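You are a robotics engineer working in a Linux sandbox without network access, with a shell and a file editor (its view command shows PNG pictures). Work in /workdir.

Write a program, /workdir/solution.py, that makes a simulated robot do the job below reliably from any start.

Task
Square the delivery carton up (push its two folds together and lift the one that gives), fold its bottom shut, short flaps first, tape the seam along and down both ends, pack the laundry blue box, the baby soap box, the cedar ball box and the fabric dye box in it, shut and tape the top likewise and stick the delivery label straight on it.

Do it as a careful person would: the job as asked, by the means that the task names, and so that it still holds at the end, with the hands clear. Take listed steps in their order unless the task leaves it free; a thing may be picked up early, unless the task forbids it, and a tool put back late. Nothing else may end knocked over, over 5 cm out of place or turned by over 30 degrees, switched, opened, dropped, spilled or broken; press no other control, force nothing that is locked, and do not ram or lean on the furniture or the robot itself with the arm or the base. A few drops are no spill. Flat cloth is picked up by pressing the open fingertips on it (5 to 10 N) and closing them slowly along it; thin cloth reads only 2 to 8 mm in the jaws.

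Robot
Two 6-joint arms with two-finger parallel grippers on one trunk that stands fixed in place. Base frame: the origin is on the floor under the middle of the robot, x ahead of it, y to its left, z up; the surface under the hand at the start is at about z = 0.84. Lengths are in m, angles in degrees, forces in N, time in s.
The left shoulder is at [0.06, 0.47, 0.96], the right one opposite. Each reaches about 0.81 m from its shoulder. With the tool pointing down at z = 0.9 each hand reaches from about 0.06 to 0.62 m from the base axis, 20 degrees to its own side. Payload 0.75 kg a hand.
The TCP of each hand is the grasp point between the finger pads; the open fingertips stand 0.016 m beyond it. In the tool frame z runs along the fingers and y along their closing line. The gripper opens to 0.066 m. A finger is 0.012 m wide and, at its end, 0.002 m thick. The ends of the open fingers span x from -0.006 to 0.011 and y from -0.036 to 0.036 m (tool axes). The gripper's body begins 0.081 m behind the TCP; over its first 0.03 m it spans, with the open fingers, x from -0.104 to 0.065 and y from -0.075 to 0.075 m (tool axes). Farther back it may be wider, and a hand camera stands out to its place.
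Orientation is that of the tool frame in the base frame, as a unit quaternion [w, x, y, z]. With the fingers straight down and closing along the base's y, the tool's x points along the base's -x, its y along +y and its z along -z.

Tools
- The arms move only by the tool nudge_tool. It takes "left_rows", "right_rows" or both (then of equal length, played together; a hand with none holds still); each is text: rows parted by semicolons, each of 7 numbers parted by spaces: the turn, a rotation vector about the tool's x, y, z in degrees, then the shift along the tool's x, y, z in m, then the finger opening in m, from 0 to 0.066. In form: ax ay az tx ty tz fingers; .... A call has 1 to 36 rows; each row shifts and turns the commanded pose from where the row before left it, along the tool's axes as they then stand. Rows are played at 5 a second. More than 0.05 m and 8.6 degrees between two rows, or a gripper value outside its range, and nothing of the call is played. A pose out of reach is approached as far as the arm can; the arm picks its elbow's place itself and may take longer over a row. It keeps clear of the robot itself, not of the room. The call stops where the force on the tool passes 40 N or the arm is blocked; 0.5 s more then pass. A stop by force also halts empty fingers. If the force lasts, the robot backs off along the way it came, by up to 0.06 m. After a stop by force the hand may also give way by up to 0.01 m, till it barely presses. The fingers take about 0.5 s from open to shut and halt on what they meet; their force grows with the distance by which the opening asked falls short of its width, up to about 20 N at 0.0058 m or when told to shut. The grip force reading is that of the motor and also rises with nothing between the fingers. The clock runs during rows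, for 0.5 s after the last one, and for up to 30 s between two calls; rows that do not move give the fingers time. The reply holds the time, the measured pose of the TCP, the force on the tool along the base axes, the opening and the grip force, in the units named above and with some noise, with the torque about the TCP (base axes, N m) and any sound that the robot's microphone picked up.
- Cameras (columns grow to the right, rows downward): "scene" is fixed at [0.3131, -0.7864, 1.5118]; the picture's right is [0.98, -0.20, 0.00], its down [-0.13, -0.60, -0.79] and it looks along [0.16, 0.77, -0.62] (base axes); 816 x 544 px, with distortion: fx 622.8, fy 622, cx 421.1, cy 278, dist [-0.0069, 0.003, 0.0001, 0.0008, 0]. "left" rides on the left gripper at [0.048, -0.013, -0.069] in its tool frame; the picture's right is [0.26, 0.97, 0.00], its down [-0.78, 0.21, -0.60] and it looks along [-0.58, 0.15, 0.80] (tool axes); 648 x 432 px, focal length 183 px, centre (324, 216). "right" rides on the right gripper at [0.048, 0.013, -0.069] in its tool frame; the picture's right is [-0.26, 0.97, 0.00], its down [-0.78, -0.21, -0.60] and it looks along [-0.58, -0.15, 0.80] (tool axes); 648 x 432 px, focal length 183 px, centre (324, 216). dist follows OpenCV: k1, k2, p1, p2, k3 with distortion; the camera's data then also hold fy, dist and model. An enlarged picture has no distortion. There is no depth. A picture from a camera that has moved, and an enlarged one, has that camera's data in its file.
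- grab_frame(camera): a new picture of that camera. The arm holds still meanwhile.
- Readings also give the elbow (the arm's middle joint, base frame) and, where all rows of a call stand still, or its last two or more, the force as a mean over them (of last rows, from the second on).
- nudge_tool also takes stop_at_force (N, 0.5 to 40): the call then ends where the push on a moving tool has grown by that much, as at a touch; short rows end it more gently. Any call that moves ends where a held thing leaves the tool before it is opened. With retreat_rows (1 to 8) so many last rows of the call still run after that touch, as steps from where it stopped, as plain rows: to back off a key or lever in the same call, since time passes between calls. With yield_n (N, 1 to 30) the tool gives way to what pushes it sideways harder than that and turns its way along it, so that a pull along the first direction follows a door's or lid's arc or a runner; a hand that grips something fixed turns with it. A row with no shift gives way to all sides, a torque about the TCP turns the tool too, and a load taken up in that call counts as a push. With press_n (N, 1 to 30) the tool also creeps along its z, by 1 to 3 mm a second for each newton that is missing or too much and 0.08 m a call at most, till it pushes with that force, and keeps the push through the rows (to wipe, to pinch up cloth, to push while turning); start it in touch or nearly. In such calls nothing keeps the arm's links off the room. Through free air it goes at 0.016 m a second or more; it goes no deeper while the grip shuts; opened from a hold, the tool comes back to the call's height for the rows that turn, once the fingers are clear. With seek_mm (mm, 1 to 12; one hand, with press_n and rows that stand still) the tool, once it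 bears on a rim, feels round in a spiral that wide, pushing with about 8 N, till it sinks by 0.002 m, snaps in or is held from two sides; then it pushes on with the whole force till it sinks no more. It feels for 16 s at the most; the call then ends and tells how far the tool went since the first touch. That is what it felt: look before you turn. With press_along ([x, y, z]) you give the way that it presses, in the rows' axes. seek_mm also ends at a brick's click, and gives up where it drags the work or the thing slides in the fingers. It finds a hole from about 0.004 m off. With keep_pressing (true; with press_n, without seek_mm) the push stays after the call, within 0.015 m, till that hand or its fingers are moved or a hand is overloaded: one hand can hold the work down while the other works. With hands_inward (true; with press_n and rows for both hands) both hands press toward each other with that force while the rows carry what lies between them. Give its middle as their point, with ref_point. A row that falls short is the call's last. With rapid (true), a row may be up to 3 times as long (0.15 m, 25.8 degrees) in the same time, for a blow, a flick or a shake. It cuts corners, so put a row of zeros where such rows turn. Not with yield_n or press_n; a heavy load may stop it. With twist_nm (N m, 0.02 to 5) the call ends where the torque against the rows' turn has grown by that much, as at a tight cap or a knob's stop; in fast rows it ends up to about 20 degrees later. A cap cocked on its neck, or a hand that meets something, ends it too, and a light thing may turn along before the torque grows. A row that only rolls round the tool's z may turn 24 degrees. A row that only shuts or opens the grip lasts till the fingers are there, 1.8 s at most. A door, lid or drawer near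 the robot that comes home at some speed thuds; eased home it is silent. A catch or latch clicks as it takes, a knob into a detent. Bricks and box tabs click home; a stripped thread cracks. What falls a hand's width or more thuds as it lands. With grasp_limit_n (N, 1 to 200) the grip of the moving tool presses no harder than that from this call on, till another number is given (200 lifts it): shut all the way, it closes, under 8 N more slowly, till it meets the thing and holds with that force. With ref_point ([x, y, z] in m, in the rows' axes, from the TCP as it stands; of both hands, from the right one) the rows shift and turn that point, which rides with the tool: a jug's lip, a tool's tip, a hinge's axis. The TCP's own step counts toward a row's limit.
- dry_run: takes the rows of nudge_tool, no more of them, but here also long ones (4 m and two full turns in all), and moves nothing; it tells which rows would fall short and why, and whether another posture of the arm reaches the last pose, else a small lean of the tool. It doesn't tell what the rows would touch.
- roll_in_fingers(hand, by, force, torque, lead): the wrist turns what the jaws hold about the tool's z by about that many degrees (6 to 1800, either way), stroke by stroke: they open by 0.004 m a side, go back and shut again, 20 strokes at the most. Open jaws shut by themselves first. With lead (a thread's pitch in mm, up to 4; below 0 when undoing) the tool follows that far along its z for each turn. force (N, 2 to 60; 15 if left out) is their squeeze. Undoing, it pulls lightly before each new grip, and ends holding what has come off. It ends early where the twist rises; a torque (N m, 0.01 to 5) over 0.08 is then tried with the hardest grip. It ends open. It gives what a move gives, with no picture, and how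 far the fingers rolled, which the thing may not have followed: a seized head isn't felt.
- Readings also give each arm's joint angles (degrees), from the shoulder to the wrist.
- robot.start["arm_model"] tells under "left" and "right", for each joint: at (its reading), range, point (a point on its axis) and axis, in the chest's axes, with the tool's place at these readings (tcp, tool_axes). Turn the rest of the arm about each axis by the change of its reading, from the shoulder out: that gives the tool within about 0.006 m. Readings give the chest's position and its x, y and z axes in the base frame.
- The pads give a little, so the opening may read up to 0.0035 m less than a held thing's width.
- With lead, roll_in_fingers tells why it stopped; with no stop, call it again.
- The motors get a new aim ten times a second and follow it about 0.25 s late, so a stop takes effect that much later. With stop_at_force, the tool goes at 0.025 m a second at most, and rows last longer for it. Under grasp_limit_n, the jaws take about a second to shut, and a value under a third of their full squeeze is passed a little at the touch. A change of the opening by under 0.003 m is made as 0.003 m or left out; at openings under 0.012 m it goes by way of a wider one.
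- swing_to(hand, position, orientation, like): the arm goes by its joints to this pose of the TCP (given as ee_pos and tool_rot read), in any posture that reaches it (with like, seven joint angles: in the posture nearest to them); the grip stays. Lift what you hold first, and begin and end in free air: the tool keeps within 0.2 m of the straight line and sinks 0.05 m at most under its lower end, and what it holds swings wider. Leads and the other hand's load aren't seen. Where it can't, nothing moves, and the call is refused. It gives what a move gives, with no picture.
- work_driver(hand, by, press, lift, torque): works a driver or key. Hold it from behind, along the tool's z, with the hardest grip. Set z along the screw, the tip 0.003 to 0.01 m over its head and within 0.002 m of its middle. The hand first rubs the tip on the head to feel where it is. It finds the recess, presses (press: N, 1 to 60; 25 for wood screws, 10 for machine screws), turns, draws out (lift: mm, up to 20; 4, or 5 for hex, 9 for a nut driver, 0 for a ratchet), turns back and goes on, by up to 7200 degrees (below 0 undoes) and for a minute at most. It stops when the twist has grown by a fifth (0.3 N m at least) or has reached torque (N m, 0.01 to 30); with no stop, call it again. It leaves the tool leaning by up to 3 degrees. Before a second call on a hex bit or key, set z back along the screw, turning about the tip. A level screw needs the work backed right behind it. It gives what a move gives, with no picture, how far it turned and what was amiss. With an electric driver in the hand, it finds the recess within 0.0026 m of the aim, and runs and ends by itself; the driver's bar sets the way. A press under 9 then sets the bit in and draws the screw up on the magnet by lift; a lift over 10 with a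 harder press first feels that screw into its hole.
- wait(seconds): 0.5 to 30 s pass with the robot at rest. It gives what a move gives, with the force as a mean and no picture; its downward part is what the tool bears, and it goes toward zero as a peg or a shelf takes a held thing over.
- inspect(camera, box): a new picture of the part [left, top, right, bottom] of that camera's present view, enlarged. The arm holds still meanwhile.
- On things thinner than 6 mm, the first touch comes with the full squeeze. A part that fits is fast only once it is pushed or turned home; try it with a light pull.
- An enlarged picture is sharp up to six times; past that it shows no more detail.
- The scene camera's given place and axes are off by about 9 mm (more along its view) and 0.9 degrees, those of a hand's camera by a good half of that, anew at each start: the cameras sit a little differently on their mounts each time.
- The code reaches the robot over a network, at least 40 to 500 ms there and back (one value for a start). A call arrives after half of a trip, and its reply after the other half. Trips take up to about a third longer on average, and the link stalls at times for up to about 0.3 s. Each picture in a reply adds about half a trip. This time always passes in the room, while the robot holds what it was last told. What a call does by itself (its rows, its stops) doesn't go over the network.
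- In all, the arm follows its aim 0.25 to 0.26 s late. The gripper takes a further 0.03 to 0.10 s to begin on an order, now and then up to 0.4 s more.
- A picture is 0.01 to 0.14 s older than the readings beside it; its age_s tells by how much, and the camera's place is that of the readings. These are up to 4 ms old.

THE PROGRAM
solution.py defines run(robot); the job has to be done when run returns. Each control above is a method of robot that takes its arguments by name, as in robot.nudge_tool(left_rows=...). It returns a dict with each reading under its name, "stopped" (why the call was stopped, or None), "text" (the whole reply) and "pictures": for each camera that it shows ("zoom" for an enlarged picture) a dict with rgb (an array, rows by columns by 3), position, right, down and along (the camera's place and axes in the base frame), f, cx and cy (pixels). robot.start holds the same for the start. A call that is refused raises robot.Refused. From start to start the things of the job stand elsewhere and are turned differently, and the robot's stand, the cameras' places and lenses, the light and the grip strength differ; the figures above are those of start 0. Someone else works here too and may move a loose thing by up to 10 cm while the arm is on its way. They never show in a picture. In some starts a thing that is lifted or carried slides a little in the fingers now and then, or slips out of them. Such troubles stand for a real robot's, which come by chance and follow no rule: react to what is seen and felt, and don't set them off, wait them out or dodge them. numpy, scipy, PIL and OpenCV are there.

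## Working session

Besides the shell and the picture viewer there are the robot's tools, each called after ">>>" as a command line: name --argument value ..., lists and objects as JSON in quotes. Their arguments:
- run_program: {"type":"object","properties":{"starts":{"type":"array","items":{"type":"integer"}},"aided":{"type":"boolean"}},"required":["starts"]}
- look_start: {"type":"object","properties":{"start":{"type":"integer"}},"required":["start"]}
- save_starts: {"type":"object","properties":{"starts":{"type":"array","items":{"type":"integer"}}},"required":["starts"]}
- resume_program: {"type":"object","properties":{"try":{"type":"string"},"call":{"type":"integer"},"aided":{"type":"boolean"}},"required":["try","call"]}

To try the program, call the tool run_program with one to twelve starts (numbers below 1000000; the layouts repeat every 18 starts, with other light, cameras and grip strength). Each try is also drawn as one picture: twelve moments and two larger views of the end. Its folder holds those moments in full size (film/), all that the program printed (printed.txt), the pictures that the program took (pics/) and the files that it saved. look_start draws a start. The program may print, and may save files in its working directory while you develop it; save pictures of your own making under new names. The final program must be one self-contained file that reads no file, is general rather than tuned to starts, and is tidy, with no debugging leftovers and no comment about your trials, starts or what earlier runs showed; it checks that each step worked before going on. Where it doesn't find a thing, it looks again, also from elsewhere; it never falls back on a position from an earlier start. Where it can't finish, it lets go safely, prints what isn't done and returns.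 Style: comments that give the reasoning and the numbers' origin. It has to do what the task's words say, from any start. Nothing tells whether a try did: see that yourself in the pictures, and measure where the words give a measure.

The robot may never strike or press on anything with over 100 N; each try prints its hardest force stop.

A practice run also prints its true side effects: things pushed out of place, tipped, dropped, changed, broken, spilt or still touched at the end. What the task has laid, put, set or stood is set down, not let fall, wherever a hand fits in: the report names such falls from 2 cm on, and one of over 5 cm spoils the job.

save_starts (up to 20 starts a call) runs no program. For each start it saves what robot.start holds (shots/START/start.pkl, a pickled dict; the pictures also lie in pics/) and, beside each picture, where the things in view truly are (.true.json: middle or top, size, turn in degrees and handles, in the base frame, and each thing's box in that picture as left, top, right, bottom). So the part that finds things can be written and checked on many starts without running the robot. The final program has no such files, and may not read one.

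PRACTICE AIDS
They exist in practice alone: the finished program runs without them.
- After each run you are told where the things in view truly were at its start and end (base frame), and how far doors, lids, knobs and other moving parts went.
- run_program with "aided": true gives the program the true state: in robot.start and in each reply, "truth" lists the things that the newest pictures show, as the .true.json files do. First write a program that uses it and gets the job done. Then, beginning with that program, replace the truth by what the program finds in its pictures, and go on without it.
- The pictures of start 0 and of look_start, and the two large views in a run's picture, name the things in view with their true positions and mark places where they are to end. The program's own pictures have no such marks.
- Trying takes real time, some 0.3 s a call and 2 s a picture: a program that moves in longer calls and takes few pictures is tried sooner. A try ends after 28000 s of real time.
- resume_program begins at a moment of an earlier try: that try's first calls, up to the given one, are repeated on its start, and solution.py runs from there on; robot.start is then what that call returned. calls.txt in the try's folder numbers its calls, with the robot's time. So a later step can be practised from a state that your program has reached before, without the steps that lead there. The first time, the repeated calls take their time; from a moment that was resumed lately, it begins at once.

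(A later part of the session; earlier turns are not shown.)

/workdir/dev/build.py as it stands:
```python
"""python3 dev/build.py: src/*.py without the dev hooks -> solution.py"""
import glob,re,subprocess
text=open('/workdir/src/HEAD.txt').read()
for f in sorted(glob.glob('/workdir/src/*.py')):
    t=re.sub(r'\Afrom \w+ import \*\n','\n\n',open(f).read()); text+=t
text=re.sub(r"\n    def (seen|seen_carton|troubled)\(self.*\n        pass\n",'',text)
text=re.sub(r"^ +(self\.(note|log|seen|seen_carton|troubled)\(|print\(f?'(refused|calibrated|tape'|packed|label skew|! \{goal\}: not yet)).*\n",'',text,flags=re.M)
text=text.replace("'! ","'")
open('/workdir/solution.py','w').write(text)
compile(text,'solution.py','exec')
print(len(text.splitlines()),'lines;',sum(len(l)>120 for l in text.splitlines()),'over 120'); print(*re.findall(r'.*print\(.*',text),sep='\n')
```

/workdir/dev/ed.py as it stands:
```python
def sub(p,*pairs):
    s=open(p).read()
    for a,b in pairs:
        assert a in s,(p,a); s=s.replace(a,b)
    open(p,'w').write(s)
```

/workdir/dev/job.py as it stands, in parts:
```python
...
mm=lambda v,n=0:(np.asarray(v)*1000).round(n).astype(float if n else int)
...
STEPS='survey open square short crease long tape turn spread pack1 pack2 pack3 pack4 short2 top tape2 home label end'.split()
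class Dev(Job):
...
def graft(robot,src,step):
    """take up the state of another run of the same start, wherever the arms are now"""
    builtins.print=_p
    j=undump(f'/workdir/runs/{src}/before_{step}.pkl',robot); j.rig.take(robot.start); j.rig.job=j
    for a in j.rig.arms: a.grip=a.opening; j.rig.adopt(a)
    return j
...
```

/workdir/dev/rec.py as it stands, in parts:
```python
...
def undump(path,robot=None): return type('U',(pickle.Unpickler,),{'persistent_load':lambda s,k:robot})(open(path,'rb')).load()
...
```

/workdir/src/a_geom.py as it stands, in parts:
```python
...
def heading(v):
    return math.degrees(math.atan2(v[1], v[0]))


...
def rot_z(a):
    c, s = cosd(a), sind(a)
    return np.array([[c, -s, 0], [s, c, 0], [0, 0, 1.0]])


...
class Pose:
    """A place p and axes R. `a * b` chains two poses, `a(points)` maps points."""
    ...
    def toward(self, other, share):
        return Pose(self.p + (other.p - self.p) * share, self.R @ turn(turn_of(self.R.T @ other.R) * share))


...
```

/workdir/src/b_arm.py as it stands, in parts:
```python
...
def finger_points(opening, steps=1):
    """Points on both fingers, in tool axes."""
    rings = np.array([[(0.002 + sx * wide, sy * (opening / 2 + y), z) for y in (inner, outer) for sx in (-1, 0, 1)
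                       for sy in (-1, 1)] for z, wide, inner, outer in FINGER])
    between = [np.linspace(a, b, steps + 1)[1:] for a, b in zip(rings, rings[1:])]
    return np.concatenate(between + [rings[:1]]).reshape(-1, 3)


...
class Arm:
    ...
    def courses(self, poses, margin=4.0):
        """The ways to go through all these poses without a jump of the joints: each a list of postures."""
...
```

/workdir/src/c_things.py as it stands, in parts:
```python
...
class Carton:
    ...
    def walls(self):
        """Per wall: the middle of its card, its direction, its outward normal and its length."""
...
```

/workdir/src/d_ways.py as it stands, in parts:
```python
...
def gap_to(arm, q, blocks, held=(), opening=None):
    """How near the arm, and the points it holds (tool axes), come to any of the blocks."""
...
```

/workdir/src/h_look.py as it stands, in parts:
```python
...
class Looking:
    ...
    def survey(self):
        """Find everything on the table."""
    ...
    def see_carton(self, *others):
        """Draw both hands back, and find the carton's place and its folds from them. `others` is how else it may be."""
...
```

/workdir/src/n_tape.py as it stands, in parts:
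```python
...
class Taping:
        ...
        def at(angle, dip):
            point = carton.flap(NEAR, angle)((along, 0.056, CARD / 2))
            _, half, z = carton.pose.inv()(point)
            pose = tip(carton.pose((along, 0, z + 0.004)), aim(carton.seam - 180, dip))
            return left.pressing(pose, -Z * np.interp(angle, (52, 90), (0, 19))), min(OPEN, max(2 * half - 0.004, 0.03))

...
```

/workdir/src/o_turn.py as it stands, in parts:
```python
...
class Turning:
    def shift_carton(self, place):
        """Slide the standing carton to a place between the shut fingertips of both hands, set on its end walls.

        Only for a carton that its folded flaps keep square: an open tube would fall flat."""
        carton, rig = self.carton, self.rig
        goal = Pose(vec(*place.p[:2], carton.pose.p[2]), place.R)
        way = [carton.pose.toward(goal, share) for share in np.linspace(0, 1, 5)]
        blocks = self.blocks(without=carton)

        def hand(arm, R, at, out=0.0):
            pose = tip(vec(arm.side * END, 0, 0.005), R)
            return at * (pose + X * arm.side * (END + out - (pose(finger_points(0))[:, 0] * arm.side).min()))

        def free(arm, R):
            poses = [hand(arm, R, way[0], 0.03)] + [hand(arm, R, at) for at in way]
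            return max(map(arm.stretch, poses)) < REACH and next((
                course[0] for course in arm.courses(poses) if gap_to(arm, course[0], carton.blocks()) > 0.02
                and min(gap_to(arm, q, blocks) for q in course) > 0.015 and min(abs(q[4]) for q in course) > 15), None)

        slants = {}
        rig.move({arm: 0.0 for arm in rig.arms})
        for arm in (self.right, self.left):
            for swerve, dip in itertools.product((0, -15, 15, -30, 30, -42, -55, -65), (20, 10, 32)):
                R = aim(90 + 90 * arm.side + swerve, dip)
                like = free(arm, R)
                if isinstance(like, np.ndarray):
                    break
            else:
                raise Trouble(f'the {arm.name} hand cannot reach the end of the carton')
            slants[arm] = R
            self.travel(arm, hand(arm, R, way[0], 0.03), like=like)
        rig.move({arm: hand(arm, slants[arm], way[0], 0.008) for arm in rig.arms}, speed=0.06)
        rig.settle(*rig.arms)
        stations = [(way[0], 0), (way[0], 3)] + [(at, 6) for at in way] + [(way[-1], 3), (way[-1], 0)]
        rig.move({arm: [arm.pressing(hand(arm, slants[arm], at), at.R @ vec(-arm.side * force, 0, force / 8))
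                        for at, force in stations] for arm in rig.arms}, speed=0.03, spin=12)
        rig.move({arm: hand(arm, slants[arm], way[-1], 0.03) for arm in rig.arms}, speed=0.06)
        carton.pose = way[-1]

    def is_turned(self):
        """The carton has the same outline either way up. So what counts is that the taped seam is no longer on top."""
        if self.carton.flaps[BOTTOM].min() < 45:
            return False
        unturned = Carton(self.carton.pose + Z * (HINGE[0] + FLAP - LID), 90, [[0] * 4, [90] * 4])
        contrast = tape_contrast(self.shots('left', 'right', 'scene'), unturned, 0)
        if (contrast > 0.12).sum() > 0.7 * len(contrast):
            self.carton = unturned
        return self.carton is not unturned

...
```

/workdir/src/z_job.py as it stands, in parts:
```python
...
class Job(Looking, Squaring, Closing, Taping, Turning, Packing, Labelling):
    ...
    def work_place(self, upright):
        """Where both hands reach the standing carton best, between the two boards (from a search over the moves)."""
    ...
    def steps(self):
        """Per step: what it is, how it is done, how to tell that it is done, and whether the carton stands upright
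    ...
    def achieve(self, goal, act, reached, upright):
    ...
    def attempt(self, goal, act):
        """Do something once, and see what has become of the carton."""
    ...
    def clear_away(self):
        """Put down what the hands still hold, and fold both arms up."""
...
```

>>> resume_program --try "155_start4059" --call 367 --aided true

```text
start 4059: the program ran to its end; ended at 657 s after 109 calls; force stops 0; side effects: none; picture: runs/166_start4059/film.png
truly, at the start (base frame, m): delivery carton middle [0.445, -0.115, 0.842], turned -90.0 degrees; laundry blue box middle [0.434, 0.192, 0.869], turned -91.0 degrees; delivery carton inside top [0.4, -0.115, 0.918], turned -90.0 degrees; baby soap box middle [0.431, 0.082, 0.868], turned -91.0 degrees; cedar ball box middle [0.349, 0.195, 0.87], turned -91.0 degrees; fabric dye box middle [0.347, 0.085, 0.867], turned -91.0 degrees; delivery label middle [0.558, 0.134, 0.926], turned -91.0 degrees; delivery carton front bottom flap middle [0.356, -0.115, 0.842], turned to 0.0 degrees (shut 90.0, open 0.0); delivery carton left bottom flap middle [0.36, -0.08, 0.848], turned to 0.0 degrees (shut 90.0, open 0.0); delivery carton back bottom flap middle [0.356, -0.265, 0.851], turned to 0.0 degrees (shut 90.0, open 0.0); delivery carton left wall middle [0.445, -0.08, 0.848], turned to 2.0 degrees (shut 90.0, open 0.0); delivery carton back wall middle [0.445, -0.265, 0.851], turned to 178.0 degrees (shut 90.0, open 0.0); delivery carton left top flap middle [0.53, -0.08, 0.848], turned to 0.0 degrees (shut 90.0, open 0.0); delivery carton front top flap middle [0.534, -0.115, 0.842], turned to 0.0 degrees (shut 90.0, open 0.0); delivery carton back top flap middle [0.534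, -0.265, 0.851], turned to 0.0 degrees (shut 90.0, open 0.0); goods board middle [0.478, 0.136, 0.845], turned -91.0 degrees
truly, at the end (base frame, m): delivery carton middle [0.322, -0.221, 0.892], turned 129.0 degrees; laundry blue box middle [0.434, 0.192, 0.869], turned -91.0 degrees; baby soap box middle [0.431, 0.083, 0.868], turned -91.0 degrees; cedar ball box middle [0.349, 0.195, 0.87], turned -91.0 degrees; fabric dye box middle [0.347, 0.085, 0.867], turned -91.0 degrees; delivery label middle [0.558, 0.134, 0.926], turned -91.0 degrees; delivery carton right top flap middle [0.308, -0.084, 0.978], turned to 0.9 degrees (shut 90.0, open 0.0); delivery carton front top flap middle [0.321, -0.221, 0.981], turned to 0.1 degrees (shut 90.0, open 0.0); delivery carton back top flap middle [0.436, -0.12, 0.982], turned to 1.0 degrees (shut 90.0, open 0.0); delivery carton right wall middle [0.308, -0.083, 0.893], turned to 87.4 degrees (shut 90.0, open 0.0); delivery carton left top flap middle [0.449, -0.256, 0.978], turned to 1.4 degrees (shut 90.0, open 0.0); delivery carton back wall middle [0.436, -0.119, 0.893], turned to 92.6 degrees (shut 90.0, open 0.0); delivery carton left wall middle [0.45, -0.257, 0.893], turned to 87.4 degrees (shut 90.0, open 0.0); delivery carton left bottom flap middle [0.425, -0.228, 0.846], turned to 89.9 degrees (shut 90.0, open 0.0); goods board middle [0.478, 0.136, 0.845], turned -91.0 degrees; tape gun board middle [0.46, -0.485, 0.845], turned -89.0 degrees
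truly, parts that move: delivery carton front bottom flap turns from 90 (shut) to 0 (open) degrees: 0 at the start, 0 to 90.3 on the way, 90.2 at the end; delivery carton left bottom flap turns from 90 (shut) to 0 (open) degrees: 0 at the start, 0 to 90 on the way, 89.9 at the end; delivery carton back bottom flap turns from 90 (shut) to 0 (open) degrees: 0 at the start, 0 to 89.9 on the way, 89.8 at the end; delivery carton left wall turns from 90 (shut) to 0 (open) degrees: 2 at the start, 2 to 87.5 on the way, 87.4 at the end; delivery carton back wall turns from 90 (shut) to 0 (open) degrees: 178 at the start, 92.6 to 178 on the way, 92.6 at the end; delivery carton left top flap turns from 90 (shut) to 0 (open) degrees: 0 at the start, 0 to 1.5 on the way, 1.4 at the end; delivery carton front top flap turns from 90 (shut) to 0 (open) degrees: 0 at the start, 0 to 0.1 on the way, 0.1 at the end; delivery carton back top flap turns from 90 (shut) to 0 (open) degrees: 0 at the start, 0 to 1 on the way, 1 at the end
```

```bash
cd /workdir && sed 's/array//g' runs/166_start4059/log.txt; cat runs/166_start4059/printed.txt | head
```

```text
[6] see carton 0.76 [343 -124 891] s 134 sh 89 [2 4 -1 0] err [2.7 -1.4 -1.2] 0.5 1.9 [1 2 -1 -1]
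to [383 -166 892] 134
slants [0, 180]
20 [345 -121 893] 131.0 (([113, 9, 6]), ([105, 0, 15]), ([29., -5., 3.])) (([-113, -3, 7]), ([-93, -4, 7]), ([-25., -13., -6.]))
20 [366 -141 893] 131.7 (([114, 11, 9]), ([105, -1, 16]), ([28., -5., 3.])) (([-113, -1, 7]), ([-93, -3, 7]), ([-6., 13., 3.]))
20 [386 -161 893] 131.6 (([114, 12, 8]), ([105, -1, 16]), ([29., -5., 3.])) (([-113, 0, 7]), ([-93, -3, 7]), ([-6., 13., 3.]))
0 [386 -162 893] 131.6 (([114, 12, 3]), ([113, 10, 4]), ([-3., 1., 3.])) (([-118, 0, 5]), ([-116, 1, 4]), ([6., 8., 3.]))
[41] see carton 0.80 [388 -162 892] s 132 sh 89 [3 3 0 1] err [2.2 -0.6 -1. ] 0.2 1.6 [2 2 0 0]
to [404 -146 892] 134
slants [-15, 180]
20 [391 -159 893] 128.6 (([114, 9, 7]), ([107, 1, 17]), ([32., -5., 3.])) (([-113, -3, 6]), ([-92, -4, 6]), ([-26., -13., -6.]))
20 [390 -160 893] 129.6 (([114, -3, 11]), ([108, -12, 17]), ([1., 7., -6.])) (([-113, -15, 6]), ([-89, -18, 6]), ([-9., 12., 3.]))
20 [388 -161 893] 130.7 (([115, -17, 11]), ([109, -26, 17]), ([4., 6., -6.])) (([-112, -29, 7]), ([-88, -31, 7]), ([-8., 12., 3.]))
0 [388 -161 893] 130.7 (([116, -16, 3]), ([116, -17, 4]), ([-3., -0., 4.])) (([-115, -29, 4]), ([-114, -29, 4]), ([8., 11., 2.]))
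[76] see carton 0.86 [390 -162 892] s 131 sh 89 [3 3 0 1] err [1.8 -0.5 -0.9] 0.5 1.2 [2 2 -1 0]
to [383 -166 892] 134
slants [0, 180]
20 [390 -160 893] 128.3 (([114, 6, 7]), ([107, -2, 17]), ([31., -3., 5.])) (([-113, -6, 8]), ([-91, -8, 8]), ([-26., -18., -4.]))
20 [390 -161 893] 128.8 (([113, 9, 9]), ([108, 2, 17]), ([26., -5., 5.])) (([-114, -3, 8]), ([-90, -6, 8]), ([-7., 14., 1.]))
20 [388 -163 893] 130.4 (([114, 10, 9]), ([107, 2, 16]), ([25., -7., 3.])) (([-114, -1, 7]), ([-90, -5, 8]), ([-7., 14., 1.]))
0 [387 -163 893] 130.4 (([115, 13, 4]), ([115, 13, 4]), ([-3., 1., 3.])) (([-116, -2, 5]), ([-115, -1, 4]), ([4., 8., 2.]))
[110] see carton 0.86 [389 -163 892] s 131 sh 88 [3 3 0 1] err [1.7 -0.3 -0.9] 0.5 0.8 [2 1 0 0]
```

View /tmp/m.png

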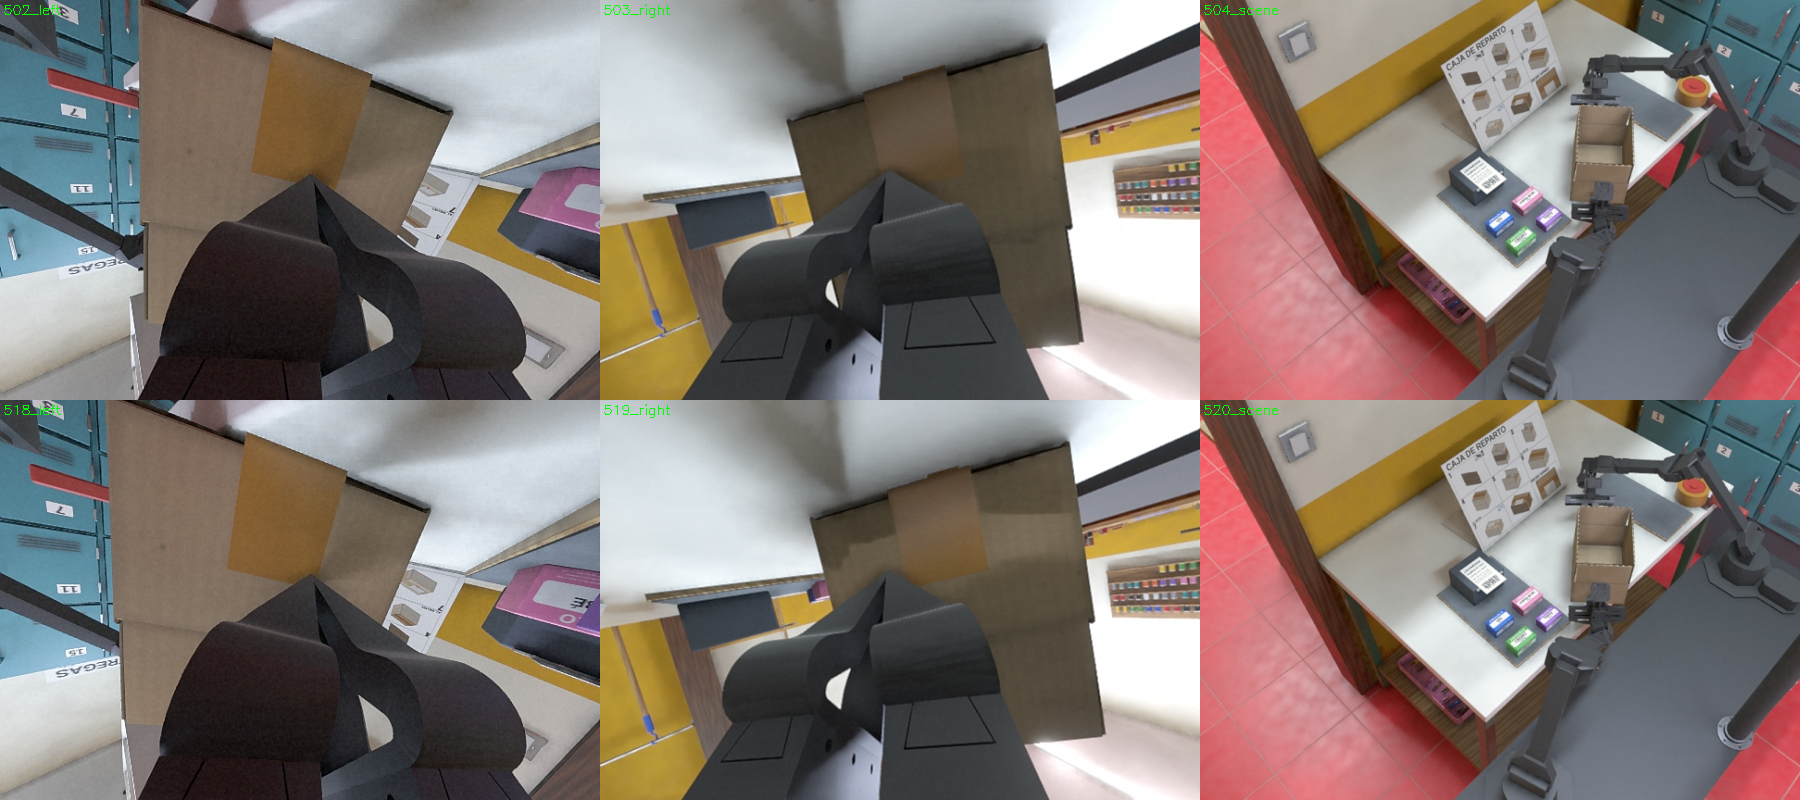

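```bash
cd /workdir && cat > /tmp/g.py <<'EOF'
import sys; sys.path.insert(0,'/workdir/dev')
from job import *
import glob
class R: _n=0
def ok(j,place,off):
    carton=j.carton
    goal = Pose(vec(*place.p[:2], carton.pose.p[2]), place.R)
    way = [carton.pose.toward(goal, share) for share in np.linspace(0, 1, 5)]
    blocks = j.blocks(without=carton)
    def hand(arm, R, at, out=0.0):
        pose = tip(vec(arm.side * END, off, 0.005), R)
        return at * (pose + X * arm.side * (END + out - (pose(finger_points(0))[:, 0] * arm.side).min()))
    def free(arm, R):
        poses = [hand(arm, R, way[0], 0.03)] + [hand(arm, R, at) for at in way]
        return max(map(arm.stretch, poses)) < REACH and next((
            course[0] for course in arm.courses(poses) if gap_to(arm, course[0], carton.blocks()) > 0.02
            and min(gap_to(arm, q, blocks) for q in course) > 0.015 and min(abs(q[4]) for q in course) > 15), None)
    o=''
    for arm in j.rig.arms:
        arm.grip=0
        o+='.' if any(isinstance(free(arm,aim(90+90*arm.side+s,d)),np.ndarray) for s,d in itertools.product((0, -15, 15, -30, 30, -42, -55, -65), (20, 10, 32))) else arm.name[0]
    return o
for run in ('156_start4059','156_start4054','151_start4013','134_start3008','125_start122','125_start103'):
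  for step,up in (('tape',False),('pack1',True),('tape2',True),('label',True)):
    try: j=undump(f'/workdir/runs/{run}/before_{step}.pkl',R())
    except Exception as e: continue
    P=j.work_place(up); out=[]
    for off in (0,-.042,.042):
        s=[]
        for d in ((.03,0),(0,-.03),(-.025,0),(0,.02),(.02,-.06)):
            j.carton.pose=Pose(vec(*(P.p[:2]+d),j.carton.pose.p[2]),P.R); s.append(ok(j,P,off))
        out.append(' '.join(s))
    print(run,step.ljust(6),' | '.join(out))
EOF
python3 /tmp/g.py
```

```text
156_start4059 tape   .. .. .. .. .. | .. .. .. .. .. | .. .. .. .. ..
156_start4059 pack1  .. .. .. .. .. | .. .. .. .. .. | .. .. .. .. ..
156_start4054 tape   .. .. .. .. .. | .. .. .. .. .. | .. .. .. .. ..
156_start4054 pack1  .. .. .. .. .. | .. .. .. .. .. | .. .. .. .. ..
151_start4013 tape   .. .. .. .. .. | .. .. .. .. .. | .. .. .. .. ..
151_start4013 pack1  .. .. .. .. .. | .. .. .. .. .. | .. .. .. .. ..
134_start3008 tape   .. .. .. .. .. | .. .. .. .. .. | .. .. .. .. ..
134_start3008 pack1  .. .. .. .. .. | .. .. .. .. .. | .. .. .. .. ..
125_start122 tape   .. .. .. .. .. | .. .. .. .. .. | .. .. .. .. ..
125_start122 pack1  .. .. .. .. .. | .. .. .. .. .. | .. .. .. .. ..
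125_start122 tape2  .. .. .. .. .. | .. .. .. .. .. | .. .. .. .. ..
125_start122 label  .. .. .. .. .r | .. .. .. .. .r | .. .. .. .. .r
125_start103 tape   .. .. .. .. .. | .. .. .. .. .. | .. .. .. .. ..
125_start103 pack1  .. .. .. .. .. | .. .. .. .. .. | .. .. .. .. ..
125_start103 tape2  .. .. .. .. .. | .. .. .. .. .. | .. .. .. .. ..
125_start103 label  .. .. .. .. .. | .. .. .. .. .. | .. .. .. .. .r
```

```bash
cd /workdir && cat > /tmp/e.py <<'EOF'
import sys; sys.path.insert(0,'/workdir/dev')
from ed import sub
sub('/workdir/src/o_turn.py',
("""            pose = tip(vec(arm.side * END, 0, 0.005), R)
""","""            pose = tip(vec(arm.side * END, -0.042, 0.005), R)  # beside the tape, on which the fingers would slip
"""),
("[(way[0], 0), (way[0], 3)] + [(at, 6) for at in way] + [(way[-1], 3), (way[-1], 0)]","[(way[0], 0), (way[0], 4)] + [(at, 8) for at in way] + [(way[-1], 4), (way[-1], 0)]"))
EOF
python3 /tmp/e.py; cat > solution.py <<'EOF'
import sys; sys.path.insert(0,'/workdir/dev')  #base 367
from job import *
def run(robot):
    j=graft(robot,'156_start4059','spread'); j.alarms=[]
    j.see_carton(); P=j.work_place(True)
    for place in (P*Pose(vec(-.06,0,0)),P*Pose(vec(-.06,-.03,0),rot_z(8)),P*Pose(vec(-.02,.02,0),rot_z(-8)),P):
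        print('to',mm(place.p),round(heading(place.R[:,0])))
        j.attempt('shift',lambda:j.shift_carton(place))
EOF
```

```text
(no output)
```

>>> resume_program --try "155_start4059" --call 367 --aided true

```text
start 4059: the program ran to its end; ended at 678 s after 84 calls; force stops 0; side effects: none; picture: runs/167_start4059/film.png
truly, at the start (base frame, m): delivery carton middle [0.445, -0.115, 0.842], turned -90.0 degrees; laundry blue box middle [0.434, 0.192, 0.869], turned -91.0 degrees; delivery carton inside top [0.4, -0.115, 0.918], turned -90.0 degrees; baby soap box middle [0.431, 0.082, 0.868], turned -91.0 degrees; cedar ball box middle [0.349, 0.195, 0.87], turned -91.0 degrees; fabric dye box middle [0.347, 0.085, 0.867], turned -91.0 degrees; delivery label middle [0.558, 0.134, 0.926], turned -91.0 degrees; delivery carton front bottom flap middle [0.356, -0.115, 0.842], turned to 0.0 degrees (shut 90.0, open 0.0); delivery carton left bottom flap middle [0.36, -0.08, 0.848], turned to 0.0 degrees (shut 90.0, open 0.0); delivery carton back bottom flap middle [0.356, -0.265, 0.851], turned to 0.0 degrees (shut 90.0, open 0.0); delivery carton left wall middle [0.445, -0.08, 0.848], turned to 2.0 degrees (shut 90.0, open 0.0); delivery carton back wall middle [0.445, -0.265, 0.851], turned to 178.0 degrees (shut 90.0, open 0.0); delivery carton left top flap middle [0.53, -0.08, 0.848], turned to 0.0 degrees (shut 90.0, open 0.0); delivery carton front top flap middle [0.534, -0.115, 0.842], turned to 0.0 degrees (shut 90.0, open 0.0); delivery carton back top flap middle [0.534, -0.265, 0.851], turned to 0.0 degrees (shut 90.0, open 0.0); goods board middle [0.478, 0.136, 0.845], turned -91.0 degrees
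truly, at the end (base frame, m): delivery carton middle [0.283, -0.174, 0.892], turned 129.0 degrees; laundry blue box middle [0.434, 0.192, 0.869], turned -91.0 degrees; baby soap box middle [0.431, 0.083, 0.868], turned -91.0 degrees; cedar ball box middle [0.349, 0.195, 0.87], turned -91.0 degrees; fabric dye box middle [0.347, 0.085, 0.867], turned -91.0 degrees; delivery label middle [0.558, 0.134, 0.926], turned -91.0 degrees; delivery carton right top flap middle [0.27, -0.037, 0.978], turned to 0.9 degrees (shut 90.0, open 0.0); delivery carton front top flap middle [0.283, -0.174, 0.981], turned to 0.1 degrees (shut 90.0, open 0.0); delivery carton back top flap middle [0.397, -0.072, 0.982], turned to 1.0 degrees (shut 90.0, open 0.0); delivery carton right wall middle [0.27, -0.036, 0.893], turned to 87.4 degrees (shut 90.0, open 0.0); delivery carton left top flap middle [0.41, -0.209, 0.978], turned to 1.4 degrees (shut 90.0, open 0.0); delivery carton back wall middle [0.398, -0.072, 0.893], turned to 92.6 degrees (shut 90.0, open 0.0); delivery carton left wall middle [0.411, -0.209, 0.893], turned to 87.4 degrees (shut 90.0, open 0.0); delivery carton back bottom flap middle [0.368, -0.096, 0.842], turned to 89.8 degrees (shut 90.0, open 0.0); delivery carton left bottom flap middle [0.386, -0.181, 0.846], turned to 89.9 degrees (shut 90.0, open 0.0); goods board middle [0.478, 0.136, 0.845], turned -91.0 degrees
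truly, parts that move: delivery carton front bottom flap turns from 90 (shut) to 0 (open) degrees: 0 at the start, 0 to 0 on the way, 0 at the end; delivery carton left bottom flap turns from 90 (shut) to 0 (open) degrees: 0 at the start, 0 to 90 on the way, 89.9 at the end; delivery carton back bottom flap turns from 90 (shut) to 0 (open) degrees: 0 at the start, 0 to 89.9 on the way, 89.8 at the end; delivery carton left wall turns from 90 (shut) to 0 (open) degrees: 2 at the start, 2 to 87.4 on the way, 87.4 at the end; delivery carton back wall turns from 90 (shut) to 0 (open) degrees: 178 at the start, 92.6 to 178 on the way, 92.6 at the end; delivery carton left top flap turns from 90 (shut) to 0 (open) degrees: 0 at the start, 0 to 1.5 on the way, 1.4 at the end; delivery carton front top flap turns from 90 (shut) to 0 (open) degrees: 0 at the start, 0 to 0.1 on the way, 0.1 at the end; delivery carton back top flap turns from 90 (shut) to 0 (open) degrees: 0 at the start, 0 to 1 on the way, 1 at the end
```

```bash
cd /workdir && sed 's/array//g' runs/167_start4059/log.txt; cat runs/167_start4059/printed.txt | head
```

```text
[6] see carton 0.75 [343 -124 891] s 134 sh 89 [2 4 -1 0] err [2.6 -1.4 -1.2] 0.5 1.9 [1 2 -1 -1]
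to [383 -166 892] 134
[26] see carton 0.84 [385 -163 892] s 130 sh 89 [3 3 0 1] err [2.2 -0.3 -0.7] 0.5 1.6 [2 2 0 0]
to [404 -146 892] 142
[44] see carton 0.82 [388 -166 892] s 137 sh 89 [2 3 0 0] err [1.7 -0.8 -0.8] 0.3 1.3 [1 2 0 -1]
to [341 -151 892] 126
[62] see carton 0.77 [367 -135 892] s 124 sh 88 [3 3 2 -3] err [1.7 -0.8 -1.1] -0.0 1.1 [2 2 2 -3]
to [341 -123 892] 134
[85] see carton 0.82 [349 -117 892] s 131 sh 88 [2 3 1 -1] err [1.3 -0.3 -1. ] 0.5 0.7 [1 1 1 -2]
```

```bash
cd /workdir && cat > solution.py <<'EOF'
import sys; sys.path.insert(0,'/workdir/dev')  #base 367
from job import *
import textwrap
def variant(*subs):
    t=open('/workdir/src/o_turn.py').read(); t=textwrap.dedent(t[t.index('    def shift_carton'):t.index('    def is_turned')])
    for a,b in subs:
        assert a in t,a
        t=t.replace(a,b)
    G=dict(globals()); exec(t,G); return G['shift_carton']
def run(robot):
    j=graft(robot,'156_start4059','spread'); j.alarms=[]
    j.see_carton(); P=j.work_place(True)
    j.attempt('shift',lambda:j.shift_carton(P*Pose(vec(-.06,0,0))))
    op=lambda o:[('finger_points(0)',f'finger_points({o})'),('{arm: 0.0 for',f'{{arm: {o} for')]
    for name,subs in (('open',op(.03)),('wide',op(.066)+[('-0.042','0')]),('level',[('(20, 10, 32)','(0, 10, 20)'),('0.005)','0.03)')]),('lift',op(.03)+[('for at, force in stations','for at, force in stations[:2]+[(a+.004*Z,10) for a,_ in stations[2:-2]]+stations[-2:]')])):
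        place=j.carton.pose*Pose(vec(0,-.025,0))
        print(name,'to',mm(place.p),round(heading(place.R[:,0])))
        j.attempt('shift',lambda:variant(*subs)(j,place))
EOF
```

```text
(no output)
```

>>> resume_program --try "155_start4059" --call 367 --aided true

```text
start 4059: the program ran to its end; ended at 707 s after 103 calls; force stops 0; side effects: none; picture: runs/168_start4059/film.png
truly, at the start (base frame, m): delivery carton middle [0.445, -0.115, 0.842], turned -90.0 degrees; laundry blue box middle [0.434, 0.192, 0.869], turned -91.0 degrees; delivery carton inside top [0.4, -0.115, 0.918], turned -90.0 degrees; baby soap box middle [0.431, 0.082, 0.868], turned -91.0 degrees; cedar ball box middle [0.349, 0.195, 0.87], turned -91.0 degrees; fabric dye box middle [0.347, 0.085, 0.867], turned -91.0 degrees; delivery label middle [0.558, 0.134, 0.926], turned -91.0 degrees; delivery carton front bottom flap middle [0.356, -0.115, 0.842], turned to 0.0 degrees (shut 90.0, open 0.0); delivery carton left bottom flap middle [0.36, -0.08, 0.848], turned to 0.0 degrees (shut 90.0, open 0.0); delivery carton back bottom flap middle [0.356, -0.265, 0.851], turned to 0.0 degrees (shut 90.0, open 0.0); delivery carton left wall middle [0.445, -0.08, 0.848], turned to 2.0 degrees (shut 90.0, open 0.0); delivery carton back wall middle [0.445, -0.265, 0.851], turned to 178.0 degrees (shut 90.0, open 0.0); delivery carton left top flap middle [0.53, -0.08, 0.848], turned to 0.0 degrees (shut 90.0, open 0.0); delivery carton front top flap middle [0.534, -0.115, 0.842], turned to 0.0 degrees (shut 90.0, open 0.0); delivery carton back top flap middle [0.534, -0.265, 0.851], turned to 0.0 degrees (shut 90.0, open 0.0); goods board middle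 [0.478, 0.136, 0.845], turned -91.0 degrees
truly, at the end (base frame, m): delivery carton middle [0.352, -0.186, 0.892], turned 119.0 degrees; laundry blue box middle [0.434, 0.192, 0.869], turned -91.0 degrees; baby soap box middle [0.431, 0.083, 0.868], turned -91.0 degrees; cedar ball box middle [0.349, 0.195, 0.87], turned -91.0 degrees; fabric dye box middle [0.347, 0.085, 0.867], turned -91.0 degrees; delivery label middle [0.558, 0.134, 0.926], turned -91.0 degrees; delivery carton right top flap middle [0.362, -0.049, 0.978], turned to 0.9 degrees (shut 90.0, open 0.0); delivery carton front top flap middle [0.351, -0.186, 0.981], turned to 0.1 degrees (shut 90.0, open 0.0); delivery carton left top flap middle [0.471, -0.243, 0.978], turned to 1.4 degrees (shut 90.0, open 0.0); delivery carton back top flap middle [0.482, -0.106, 0.982], turned to 1.0 degrees (shut 90.0, open 0.0); delivery carton right wall middle [0.362, -0.048, 0.893], turned to 87.4 degrees (shut 90.0, open 0.0); delivery carton left wall middle [0.472, -0.243, 0.893], turned to 87.4 degrees (shut 90.0, open 0.0); delivery carton back wall middle [0.482, -0.106, 0.893], turned to 92.6 degrees (shut 90.0, open 0.0); delivery carton front bottom flap middle [0.385, -0.167, 0.842], turned to 90.2 degrees (shut 90.0, open 0.0); delivery carton left bottom flap middle [0.452, -0.211, 0.846], turned to 89.9 degrees (shut 90.0, open 0.0); goods board middle [0.478, 0.136, 0.845], turned -91.0 degrees
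truly, parts that move: delivery carton front bottom flap turns from 90 (shut) to 0 (open) degrees: 0 at the start, 0 to 90.2 on the way, 90.2 at the end; delivery carton left bottom flap turns from 90 (shut) to 0 (open) degrees: 0 at the start, 0 to 90 on the way, 89.9 at the end; delivery carton back bottom flap turns from 90 (shut) to 0 (open) degrees: 0 at the start, 0 to 89.9 on the way, 89.9 at the end; delivery carton left wall turns from 90 (shut) to 0 (open) degrees: 2 at the start, 2 to 87.4 on the way, 87.4 at the end; delivery carton back wall turns from 90 (shut) to 0 (open) degrees: 178 at the start, 92.6 to 178 on the way, 92.6 at the end; delivery carton left top flap turns from 90 (shut) to 0 (open) degrees: 0 at the start, 0 to 1.5 on the way, 1.4 at the end; delivery carton front top flap turns from 90 (shut) to 0 (open) degrees: 0 at the start, 0 to 0.1 on the way, 0.1 at the end; delivery carton back top flap turns from 90 (shut) to 0 (open) degrees: 0 at the start, 0 to 1 on the way, 1 at the end
```

```bash
cd /workdir && sed 's/array//g' runs/168_start4059/log.txt; cat runs/168_start4059/printed.txt | head
```

```text
[6] see carton 0.75 [343 -124 891] s 134 sh 89 [2 4 -1 0] err [2.6 -1.4 -1.2] 0.5 1.9 [1 2 -1 -1]
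[26] see carton 0.82 [384 -163 892] s 130 sh 89 [3 3 0 1] err [1.9 -0.6 -0.8] 0.4 1.6 [2 2 0 1]
open to [403 -147 892] 130
[45] see carton 0.84 [388 -163 892] s 128 sh 89 [2 4 0 1] err [1.8 -0.4 -0.9] 0.6 1.3 [1 2 0 0]
wide to [407 -147 892] 128
[64] see carton 0.87 [390 -163 892] s 126 sh 88 [2 4 0 1] err [1.7 -0.4 -1. ] 0.4 0.9 [1 2 0 0]
level to [410 -148 892] 126
[85] see carton 0.89 [412 -150 892] s 126 sh 88 [2 3 0 0] err [1.3 -0.2 -1.2] 0.3 0.6 [1 2 0 -1]
lift to [432 -135 892] 126
[104] see carton 0.82 [426 -138 892] s 121 sh 88 [2 3 1 0] err [1.1 -0.2 -1. ] 0.2 0.5 [1 1 0 -1]
```

```bash
cd /workdir && cat > /tmp/e.py <<'EOF'
import sys; sys.path.insert(0,'/workdir/dev')
from ed import sub
sub('/workdir/src/o_turn.py',
("""            pose = tip(vec(arm.side * END, -0.042, 0.005), R)  # beside the tape, on which the fingers would slip
""","""            pose = tip(vec(arm.side * END, 0, 0.03), R)
"""),
("""Slide the standing carton to a place between the shut fingertips of both hands, set on its end walls.

        Only for a carton that its folded flaps keep square: an open tube would fall flat.""",
"""Move the standing carton between the shut fingertips of both hands, set high on its end walls.

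        The fingers are level and lift a little, since slanting ones wedge it onto the table and then slip.
        Only for a carton that its folded flaps keep square: an open tube would fall flat."""),
("for swerve, dip in itertools.product((0, -15, 15, -30, 30, -42, -55, -65), (20, 10, 32)):","for dip, swerve in itertools.product((0, 10, 20, 32), (0, -15, 15, -30, 30, -42, -55, -65)):"),
("[(way[0], 0), (way[0], 4)] + [(at, 8) for at in way] + [(way[-1], 4), (way[-1], 0)]","[(way[0], 0), (way[0], 9)] + [(at + 0.006 * Z, 9) for at in way] + [(way[-1], 9), (way[-1], 0)]"),
("at.R @ vec(-arm.side * force, 0, force / 8))","-at.R[:, 0] * arm.side * force)"))
EOF
python3 /tmp/e.py; python3 - <<'EOF'
t=open('/tmp/g.py').read()
t=t.replace("off, 0.005","0, 0.03").replace("""        o+='.' if any(isinstance(free(arm,aim(90+90*arm.side+s,d)),np.ndarray) for s,d in itertools.product((0, -15, 15, -30, 30, -42, -55, -65), (20, 10, 32))) else arm.name[0]""",
"""        o+=next((f'{d}/{s},' for d,s in itertools.product((0,10,20,32),(0, -15, 15, -30, 30, -42, -55, -65)) if isinstance(free(arm,aim(90+90*arm.side+s,d)),np.ndarray)),arm.name+',')""").replace("(0,-.042,.042)","(0,)")
open('/tmp/g.py','w').write(t)
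EOF
python3 /tmp/g.py; cat > solution.py <<'EOF'
import sys; sys.path.insert(0,'/workdir/dev')  #base 367
from job import *
def run(robot):
    j=graft(robot,'156_start4059','spread'); j.alarms=[]
    j.see_carton(); P=j.work_place(True)
    for place in (P*Pose(vec(-.06,0,0)),P*Pose(vec(-.06,-.03,0),rot_z(8)),P*Pose(vec(-.02,.02,0),rot_z(-8)),P):
        print('to',mm(place.p),round(heading(place.R[:,0])))
        j.attempt('shift',lambda:j.shift_carton(place))
EOF
```

```text
156_start4059 tape   0/0,0/0, 0/0,0/-15, 0/0,0/0, 0/0,0/0, 0/0,0/-15,
156_start4059 pack1  0/0,0/-15, 0/0,0/-15, 0/0,0/0, 0/0,0/0, 0/0,10/-15,
156_start4054 tape   0/0,0/-15, 0/0,0/0, 0/0,0/0, 0/0,0/0, 0/0,0/-15,
156_start4054 pack1  0/0,0/-30, 0/0,0/-30, 0/0,0/-15, 0/0,0/-30, 0/0,0/-30,
151_start4013 tape   0/0,0/0, 0/0,0/0, 0/0,0/0, 0/0,0/0, 0/0,0/0,
151_start4013 pack1  0/0,0/-15, 0/0,0/0, 0/0,0/0, 0/0,0/0, 0/0,0/0,
134_start3008 tape   0/0,0/-15, 0/0,0/0, 0/0,0/0, 0/0,0/0, 0/0,0/0,
134_start3008 pack1  0/0,10/-15, 0/0,10/-15, 0/0,10/0, 0/0,0/-15, 0/0,10/-15,
125_start122 tape   0/0,0/-15, 0/0,0/0, 0/0,0/0, 0/0,0/0, 0/0,0/-15,
125_start122 pack1  0/0,0/-15, 0/0,0/-15, 0/0,0/0, 0/0,0/-15, 0/0,10/-15,
125_start122 tape2  0/0,0/-15, 0/0,0/-15, 0/0,0/0, 0/0,0/-15, 0/0,10/-15,
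125_start122 label  0/0,10/-65, 0/0,20/-15, 0/0,10/-55, 0/0,0/-65, 0/0,20/-55,
125_start103 tape   0/0,0/0, 0/0,0/0, 0/0,0/0, 0/0,0/0, 0/0,0/0,
125_start103 pack1  0/0,0/-15, 0/0,0/0, 0/0,0/0, 0/0,0/0, 0/0,0/0,
125_start103 tape2  0/0,0/-15, 0/0,0/0, 0/0,0/0, 0/0,0/0, 0/0,0/0,
125_start103 label  0/0,10/-65, 0/0,10/-55, 0/0,10/-55, 0/0,0/-65, 0/0,20/0,
```

>>> resume_program --try "155_start4059" --call 367 --aided true

```text
start 4059: the program ran to its end; ended at 683 s after 82 calls; force stops 0; side effects: none; picture: runs/169_start4059/film.png
truly, at the start (base frame, m): delivery carton middle [0.445, -0.115, 0.842], turned -90.0 degrees; laundry blue box middle [0.434, 0.192, 0.869], turned -91.0 degrees; delivery carton inside top [0.4, -0.115, 0.918], turned -90.0 degrees; baby soap box middle [0.431, 0.082, 0.868], turned -91.0 degrees; cedar ball box middle [0.349, 0.195, 0.87], turned -91.0 degrees; fabric dye box middle [0.347, 0.085, 0.867], turned -91.0 degrees; delivery label middle [0.558, 0.134, 0.926], turned -91.0 degrees; delivery carton front bottom flap middle [0.356, -0.115, 0.842], turned to 0.0 degrees (shut 90.0, open 0.0); delivery carton left bottom flap middle [0.36, -0.08, 0.848], turned to 0.0 degrees (shut 90.0, open 0.0); delivery carton back bottom flap middle [0.356, -0.265, 0.851], turned to 0.0 degrees (shut 90.0, open 0.0); delivery carton left wall middle [0.445, -0.08, 0.848], turned to 2.0 degrees (shut 90.0, open 0.0); delivery carton back wall middle [0.445, -0.265, 0.851], turned to 178.0 degrees (shut 90.0, open 0.0); delivery carton left top flap middle [0.53, -0.08, 0.848], turned to 0.0 degrees (shut 90.0, open 0.0); delivery carton front top flap middle [0.534, -0.115, 0.842], turned to 0.0 degrees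 (shut 90.0, open 0.0); delivery carton back top flap middle [0.534, -0.265, 0.851], turned to 0.0 degrees (shut 90.0, open 0.0); goods board middle [0.478, 0.136, 0.845], turned -91.0 degrees
truly, at the end (base frame, m): delivery carton middle [0.278, -0.184, 0.892], turned 132.0 degrees; laundry blue box middle [0.434, 0.192, 0.869], turned -91.0 degrees; baby soap box middle [0.431, 0.083, 0.868], turned -91.0 degrees; cedar ball box middle [0.349, 0.195, 0.87], turned -91.0 degrees; fabric dye box middle [0.347, 0.085, 0.867], turned -91.0 degrees; delivery label middle [0.558, 0.134, 0.926], turned -91.0 degrees; delivery carton right top flap middle [0.258, -0.048, 0.978], turned to 0.9 degrees (shut 90.0, open 0.0); delivery carton front top flap middle [0.278, -0.184, 0.981], turned to 0.1 degrees (shut 90.0, open 0.0); delivery carton back top flap middle [0.387, -0.077, 0.982], turned to 1.0 degrees (shut 90.0, open 0.0); delivery carton left top flap middle [0.407, -0.212, 0.978], turned to 1.4 degrees (shut 90.0, open 0.0); delivery carton right wall middle [0.258, -0.047, 0.893], turned to 87.4 degrees (shut 90.0, open 0.0); delivery carton back wall middle [0.388, -0.076, 0.893], turned to 92.6 degrees (shut 90.0, open 0.0); delivery carton left wall middle [0.408, -0.213, 0.893], turned to 87.4 degrees (shut 90.0, open 0.0); delivery carton front bottom flap middle [0.307, -0.158, 0.842], turned to 90.2 degrees (shut 90.0, open 0.0); delivery carton left bottom flap middle [0.381, -0.185, 0.846], turned to 89.9 degrees (shut 90.0, open 0.0); delivery carton back bottom flap middle [0.359, -0.101, 0.842], turned to 89.8 degrees (shut 90.0, open 0.0)
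truly, parts that move: delivery carton front bottom flap turns from 90 (shut) to 0 (open) degrees: 0 at the start, 0 to 90.2 on the way, 90.2 at the end; delivery carton left bottom flap turns from 90 (shut) to 0 (open) degrees: 0 at the start, 0 to 90 on the way, 89.9 at the end; delivery carton back bottom flap turns from 90 (shut) to 0 (open) degrees: 0 at the start, 0 to 89.9 on the way, 89.8 at the end; delivery carton left wall turns from 90 (shut) to 0 (open) degrees: 2 at the start, 2 to 87.4 on the way, 87.4 at the end; delivery carton back wall turns from 90 (shut) to 0 (open) degrees: 178 at the start, 92.6 to 178 on the way, 92.6 at the end; delivery carton left top flap turns from 90 (shut) to 0 (open) degrees: 0 at the start, 0 to 1.5 on the way, 1.4 at the end; delivery carton front top flap turns from 90 (shut) to 0 (open) degrees: 0 at the start, 0 to 0.1 on the way, 0.1 at the end; delivery carton back top flap turns from 90 (shut) to 0 (open) degrees: 0 at the start, 0 to 1 on the way, 1 at the end
```

```bash
cd /workdir && sed 's/array//g' runs/169_start4059/log.txt; cat runs/169_start4059/printed.txt | head
```

```text
[6] see carton 0.74 [343 -124 891] s 134 sh 89 [2 4 0 0] err [2.6 -1.4 -1.2] 0.5 1.9 [1 2 -1 -1]
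to [383 -166 892] 134
[25] see carton 0.80 [384 -168 892] s 133 sh 89 [2 3 0 1] err [2. -0.9 -1. ] 0.3 1.6 [1 2 0 1]
to [404 -146 892] 142
[44] see carton 0.91 [406 -147 892] s 142 sh 88 [4 4 1 0] err [1.3 -0.8 -0.9] 0.3 1.0 [3 2 1 -1]
to [341 -151 892] 126
[63] see carton 0.73 [342 -152 892] s 126 sh 88 [3 3 0 0] err [1.3 -0.5 -0.9] 0.4 0.7 [2 2 0 -1]
to [341 -123 892] 134
[83] see carton 0.80 [342 -124 892] s 134 sh 88 [2 3 1 0] err [1.3 -0.4 -0.9] 0.4 0.5 [1 2 0 -1]
```

```bash
cd /workdir && cat > /tmp/e.py <<'EOF'
import sys; sys.path.insert(0,'/workdir/dev')
from ed import sub
sub('/workdir/src/o_turn.py',
("""        slants = {}
""","""        slants, options = {}, itertools.product((0, 10, 20, 32), (0, -15, 15, -30, 30, -42, -55, -65))
        options = sorted(options, key=lambda option: 2 * option[0] + abs(option[1]))
"""),
("for dip, swerve in itertools.product((0, 10, 20, 32), (0, -15, 15, -30, 30, -42, -55, -65)):","for dip, swerve in options:"))
EOF
python3 /tmp/e.py; python3 dev/build.py | head -1; python3 dev/lint.py; cat > solution.py <<'EOF'
import sys; sys.path.insert(0,'/workdir/dev')  #base 0
from job import *
def wiggle(j,up):
    P=j.work_place(up)
    for place in (Pose(P.p+vec(.02,-.025,0),rot_z(-6)@P.R),Pose(P.p+vec(-.012,-.03,0),P.R)):
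        print('SHIFT to',mm(place.p),round(heading(place.R[:,0])))
        j.attempt('shift',lambda:j.shift_carton(place))
def run(robot):
    import builtins,job; builtins.print=job._p
    j=Dev(robot); j.rig.job=j; j.survey()
    for name,s in zip(STEPS[1:],j.steps()):
        print('==',name,'call',robot._n)
        if name in('long','tape','top','label'): wiggle(j,s[3]); print('SHIFT back to',mm(j.work_place(s[3]).p))
        j.achieve(*s)
    j.clear_away()
EOF
```

```text
2695 lines; 0 over 120
```

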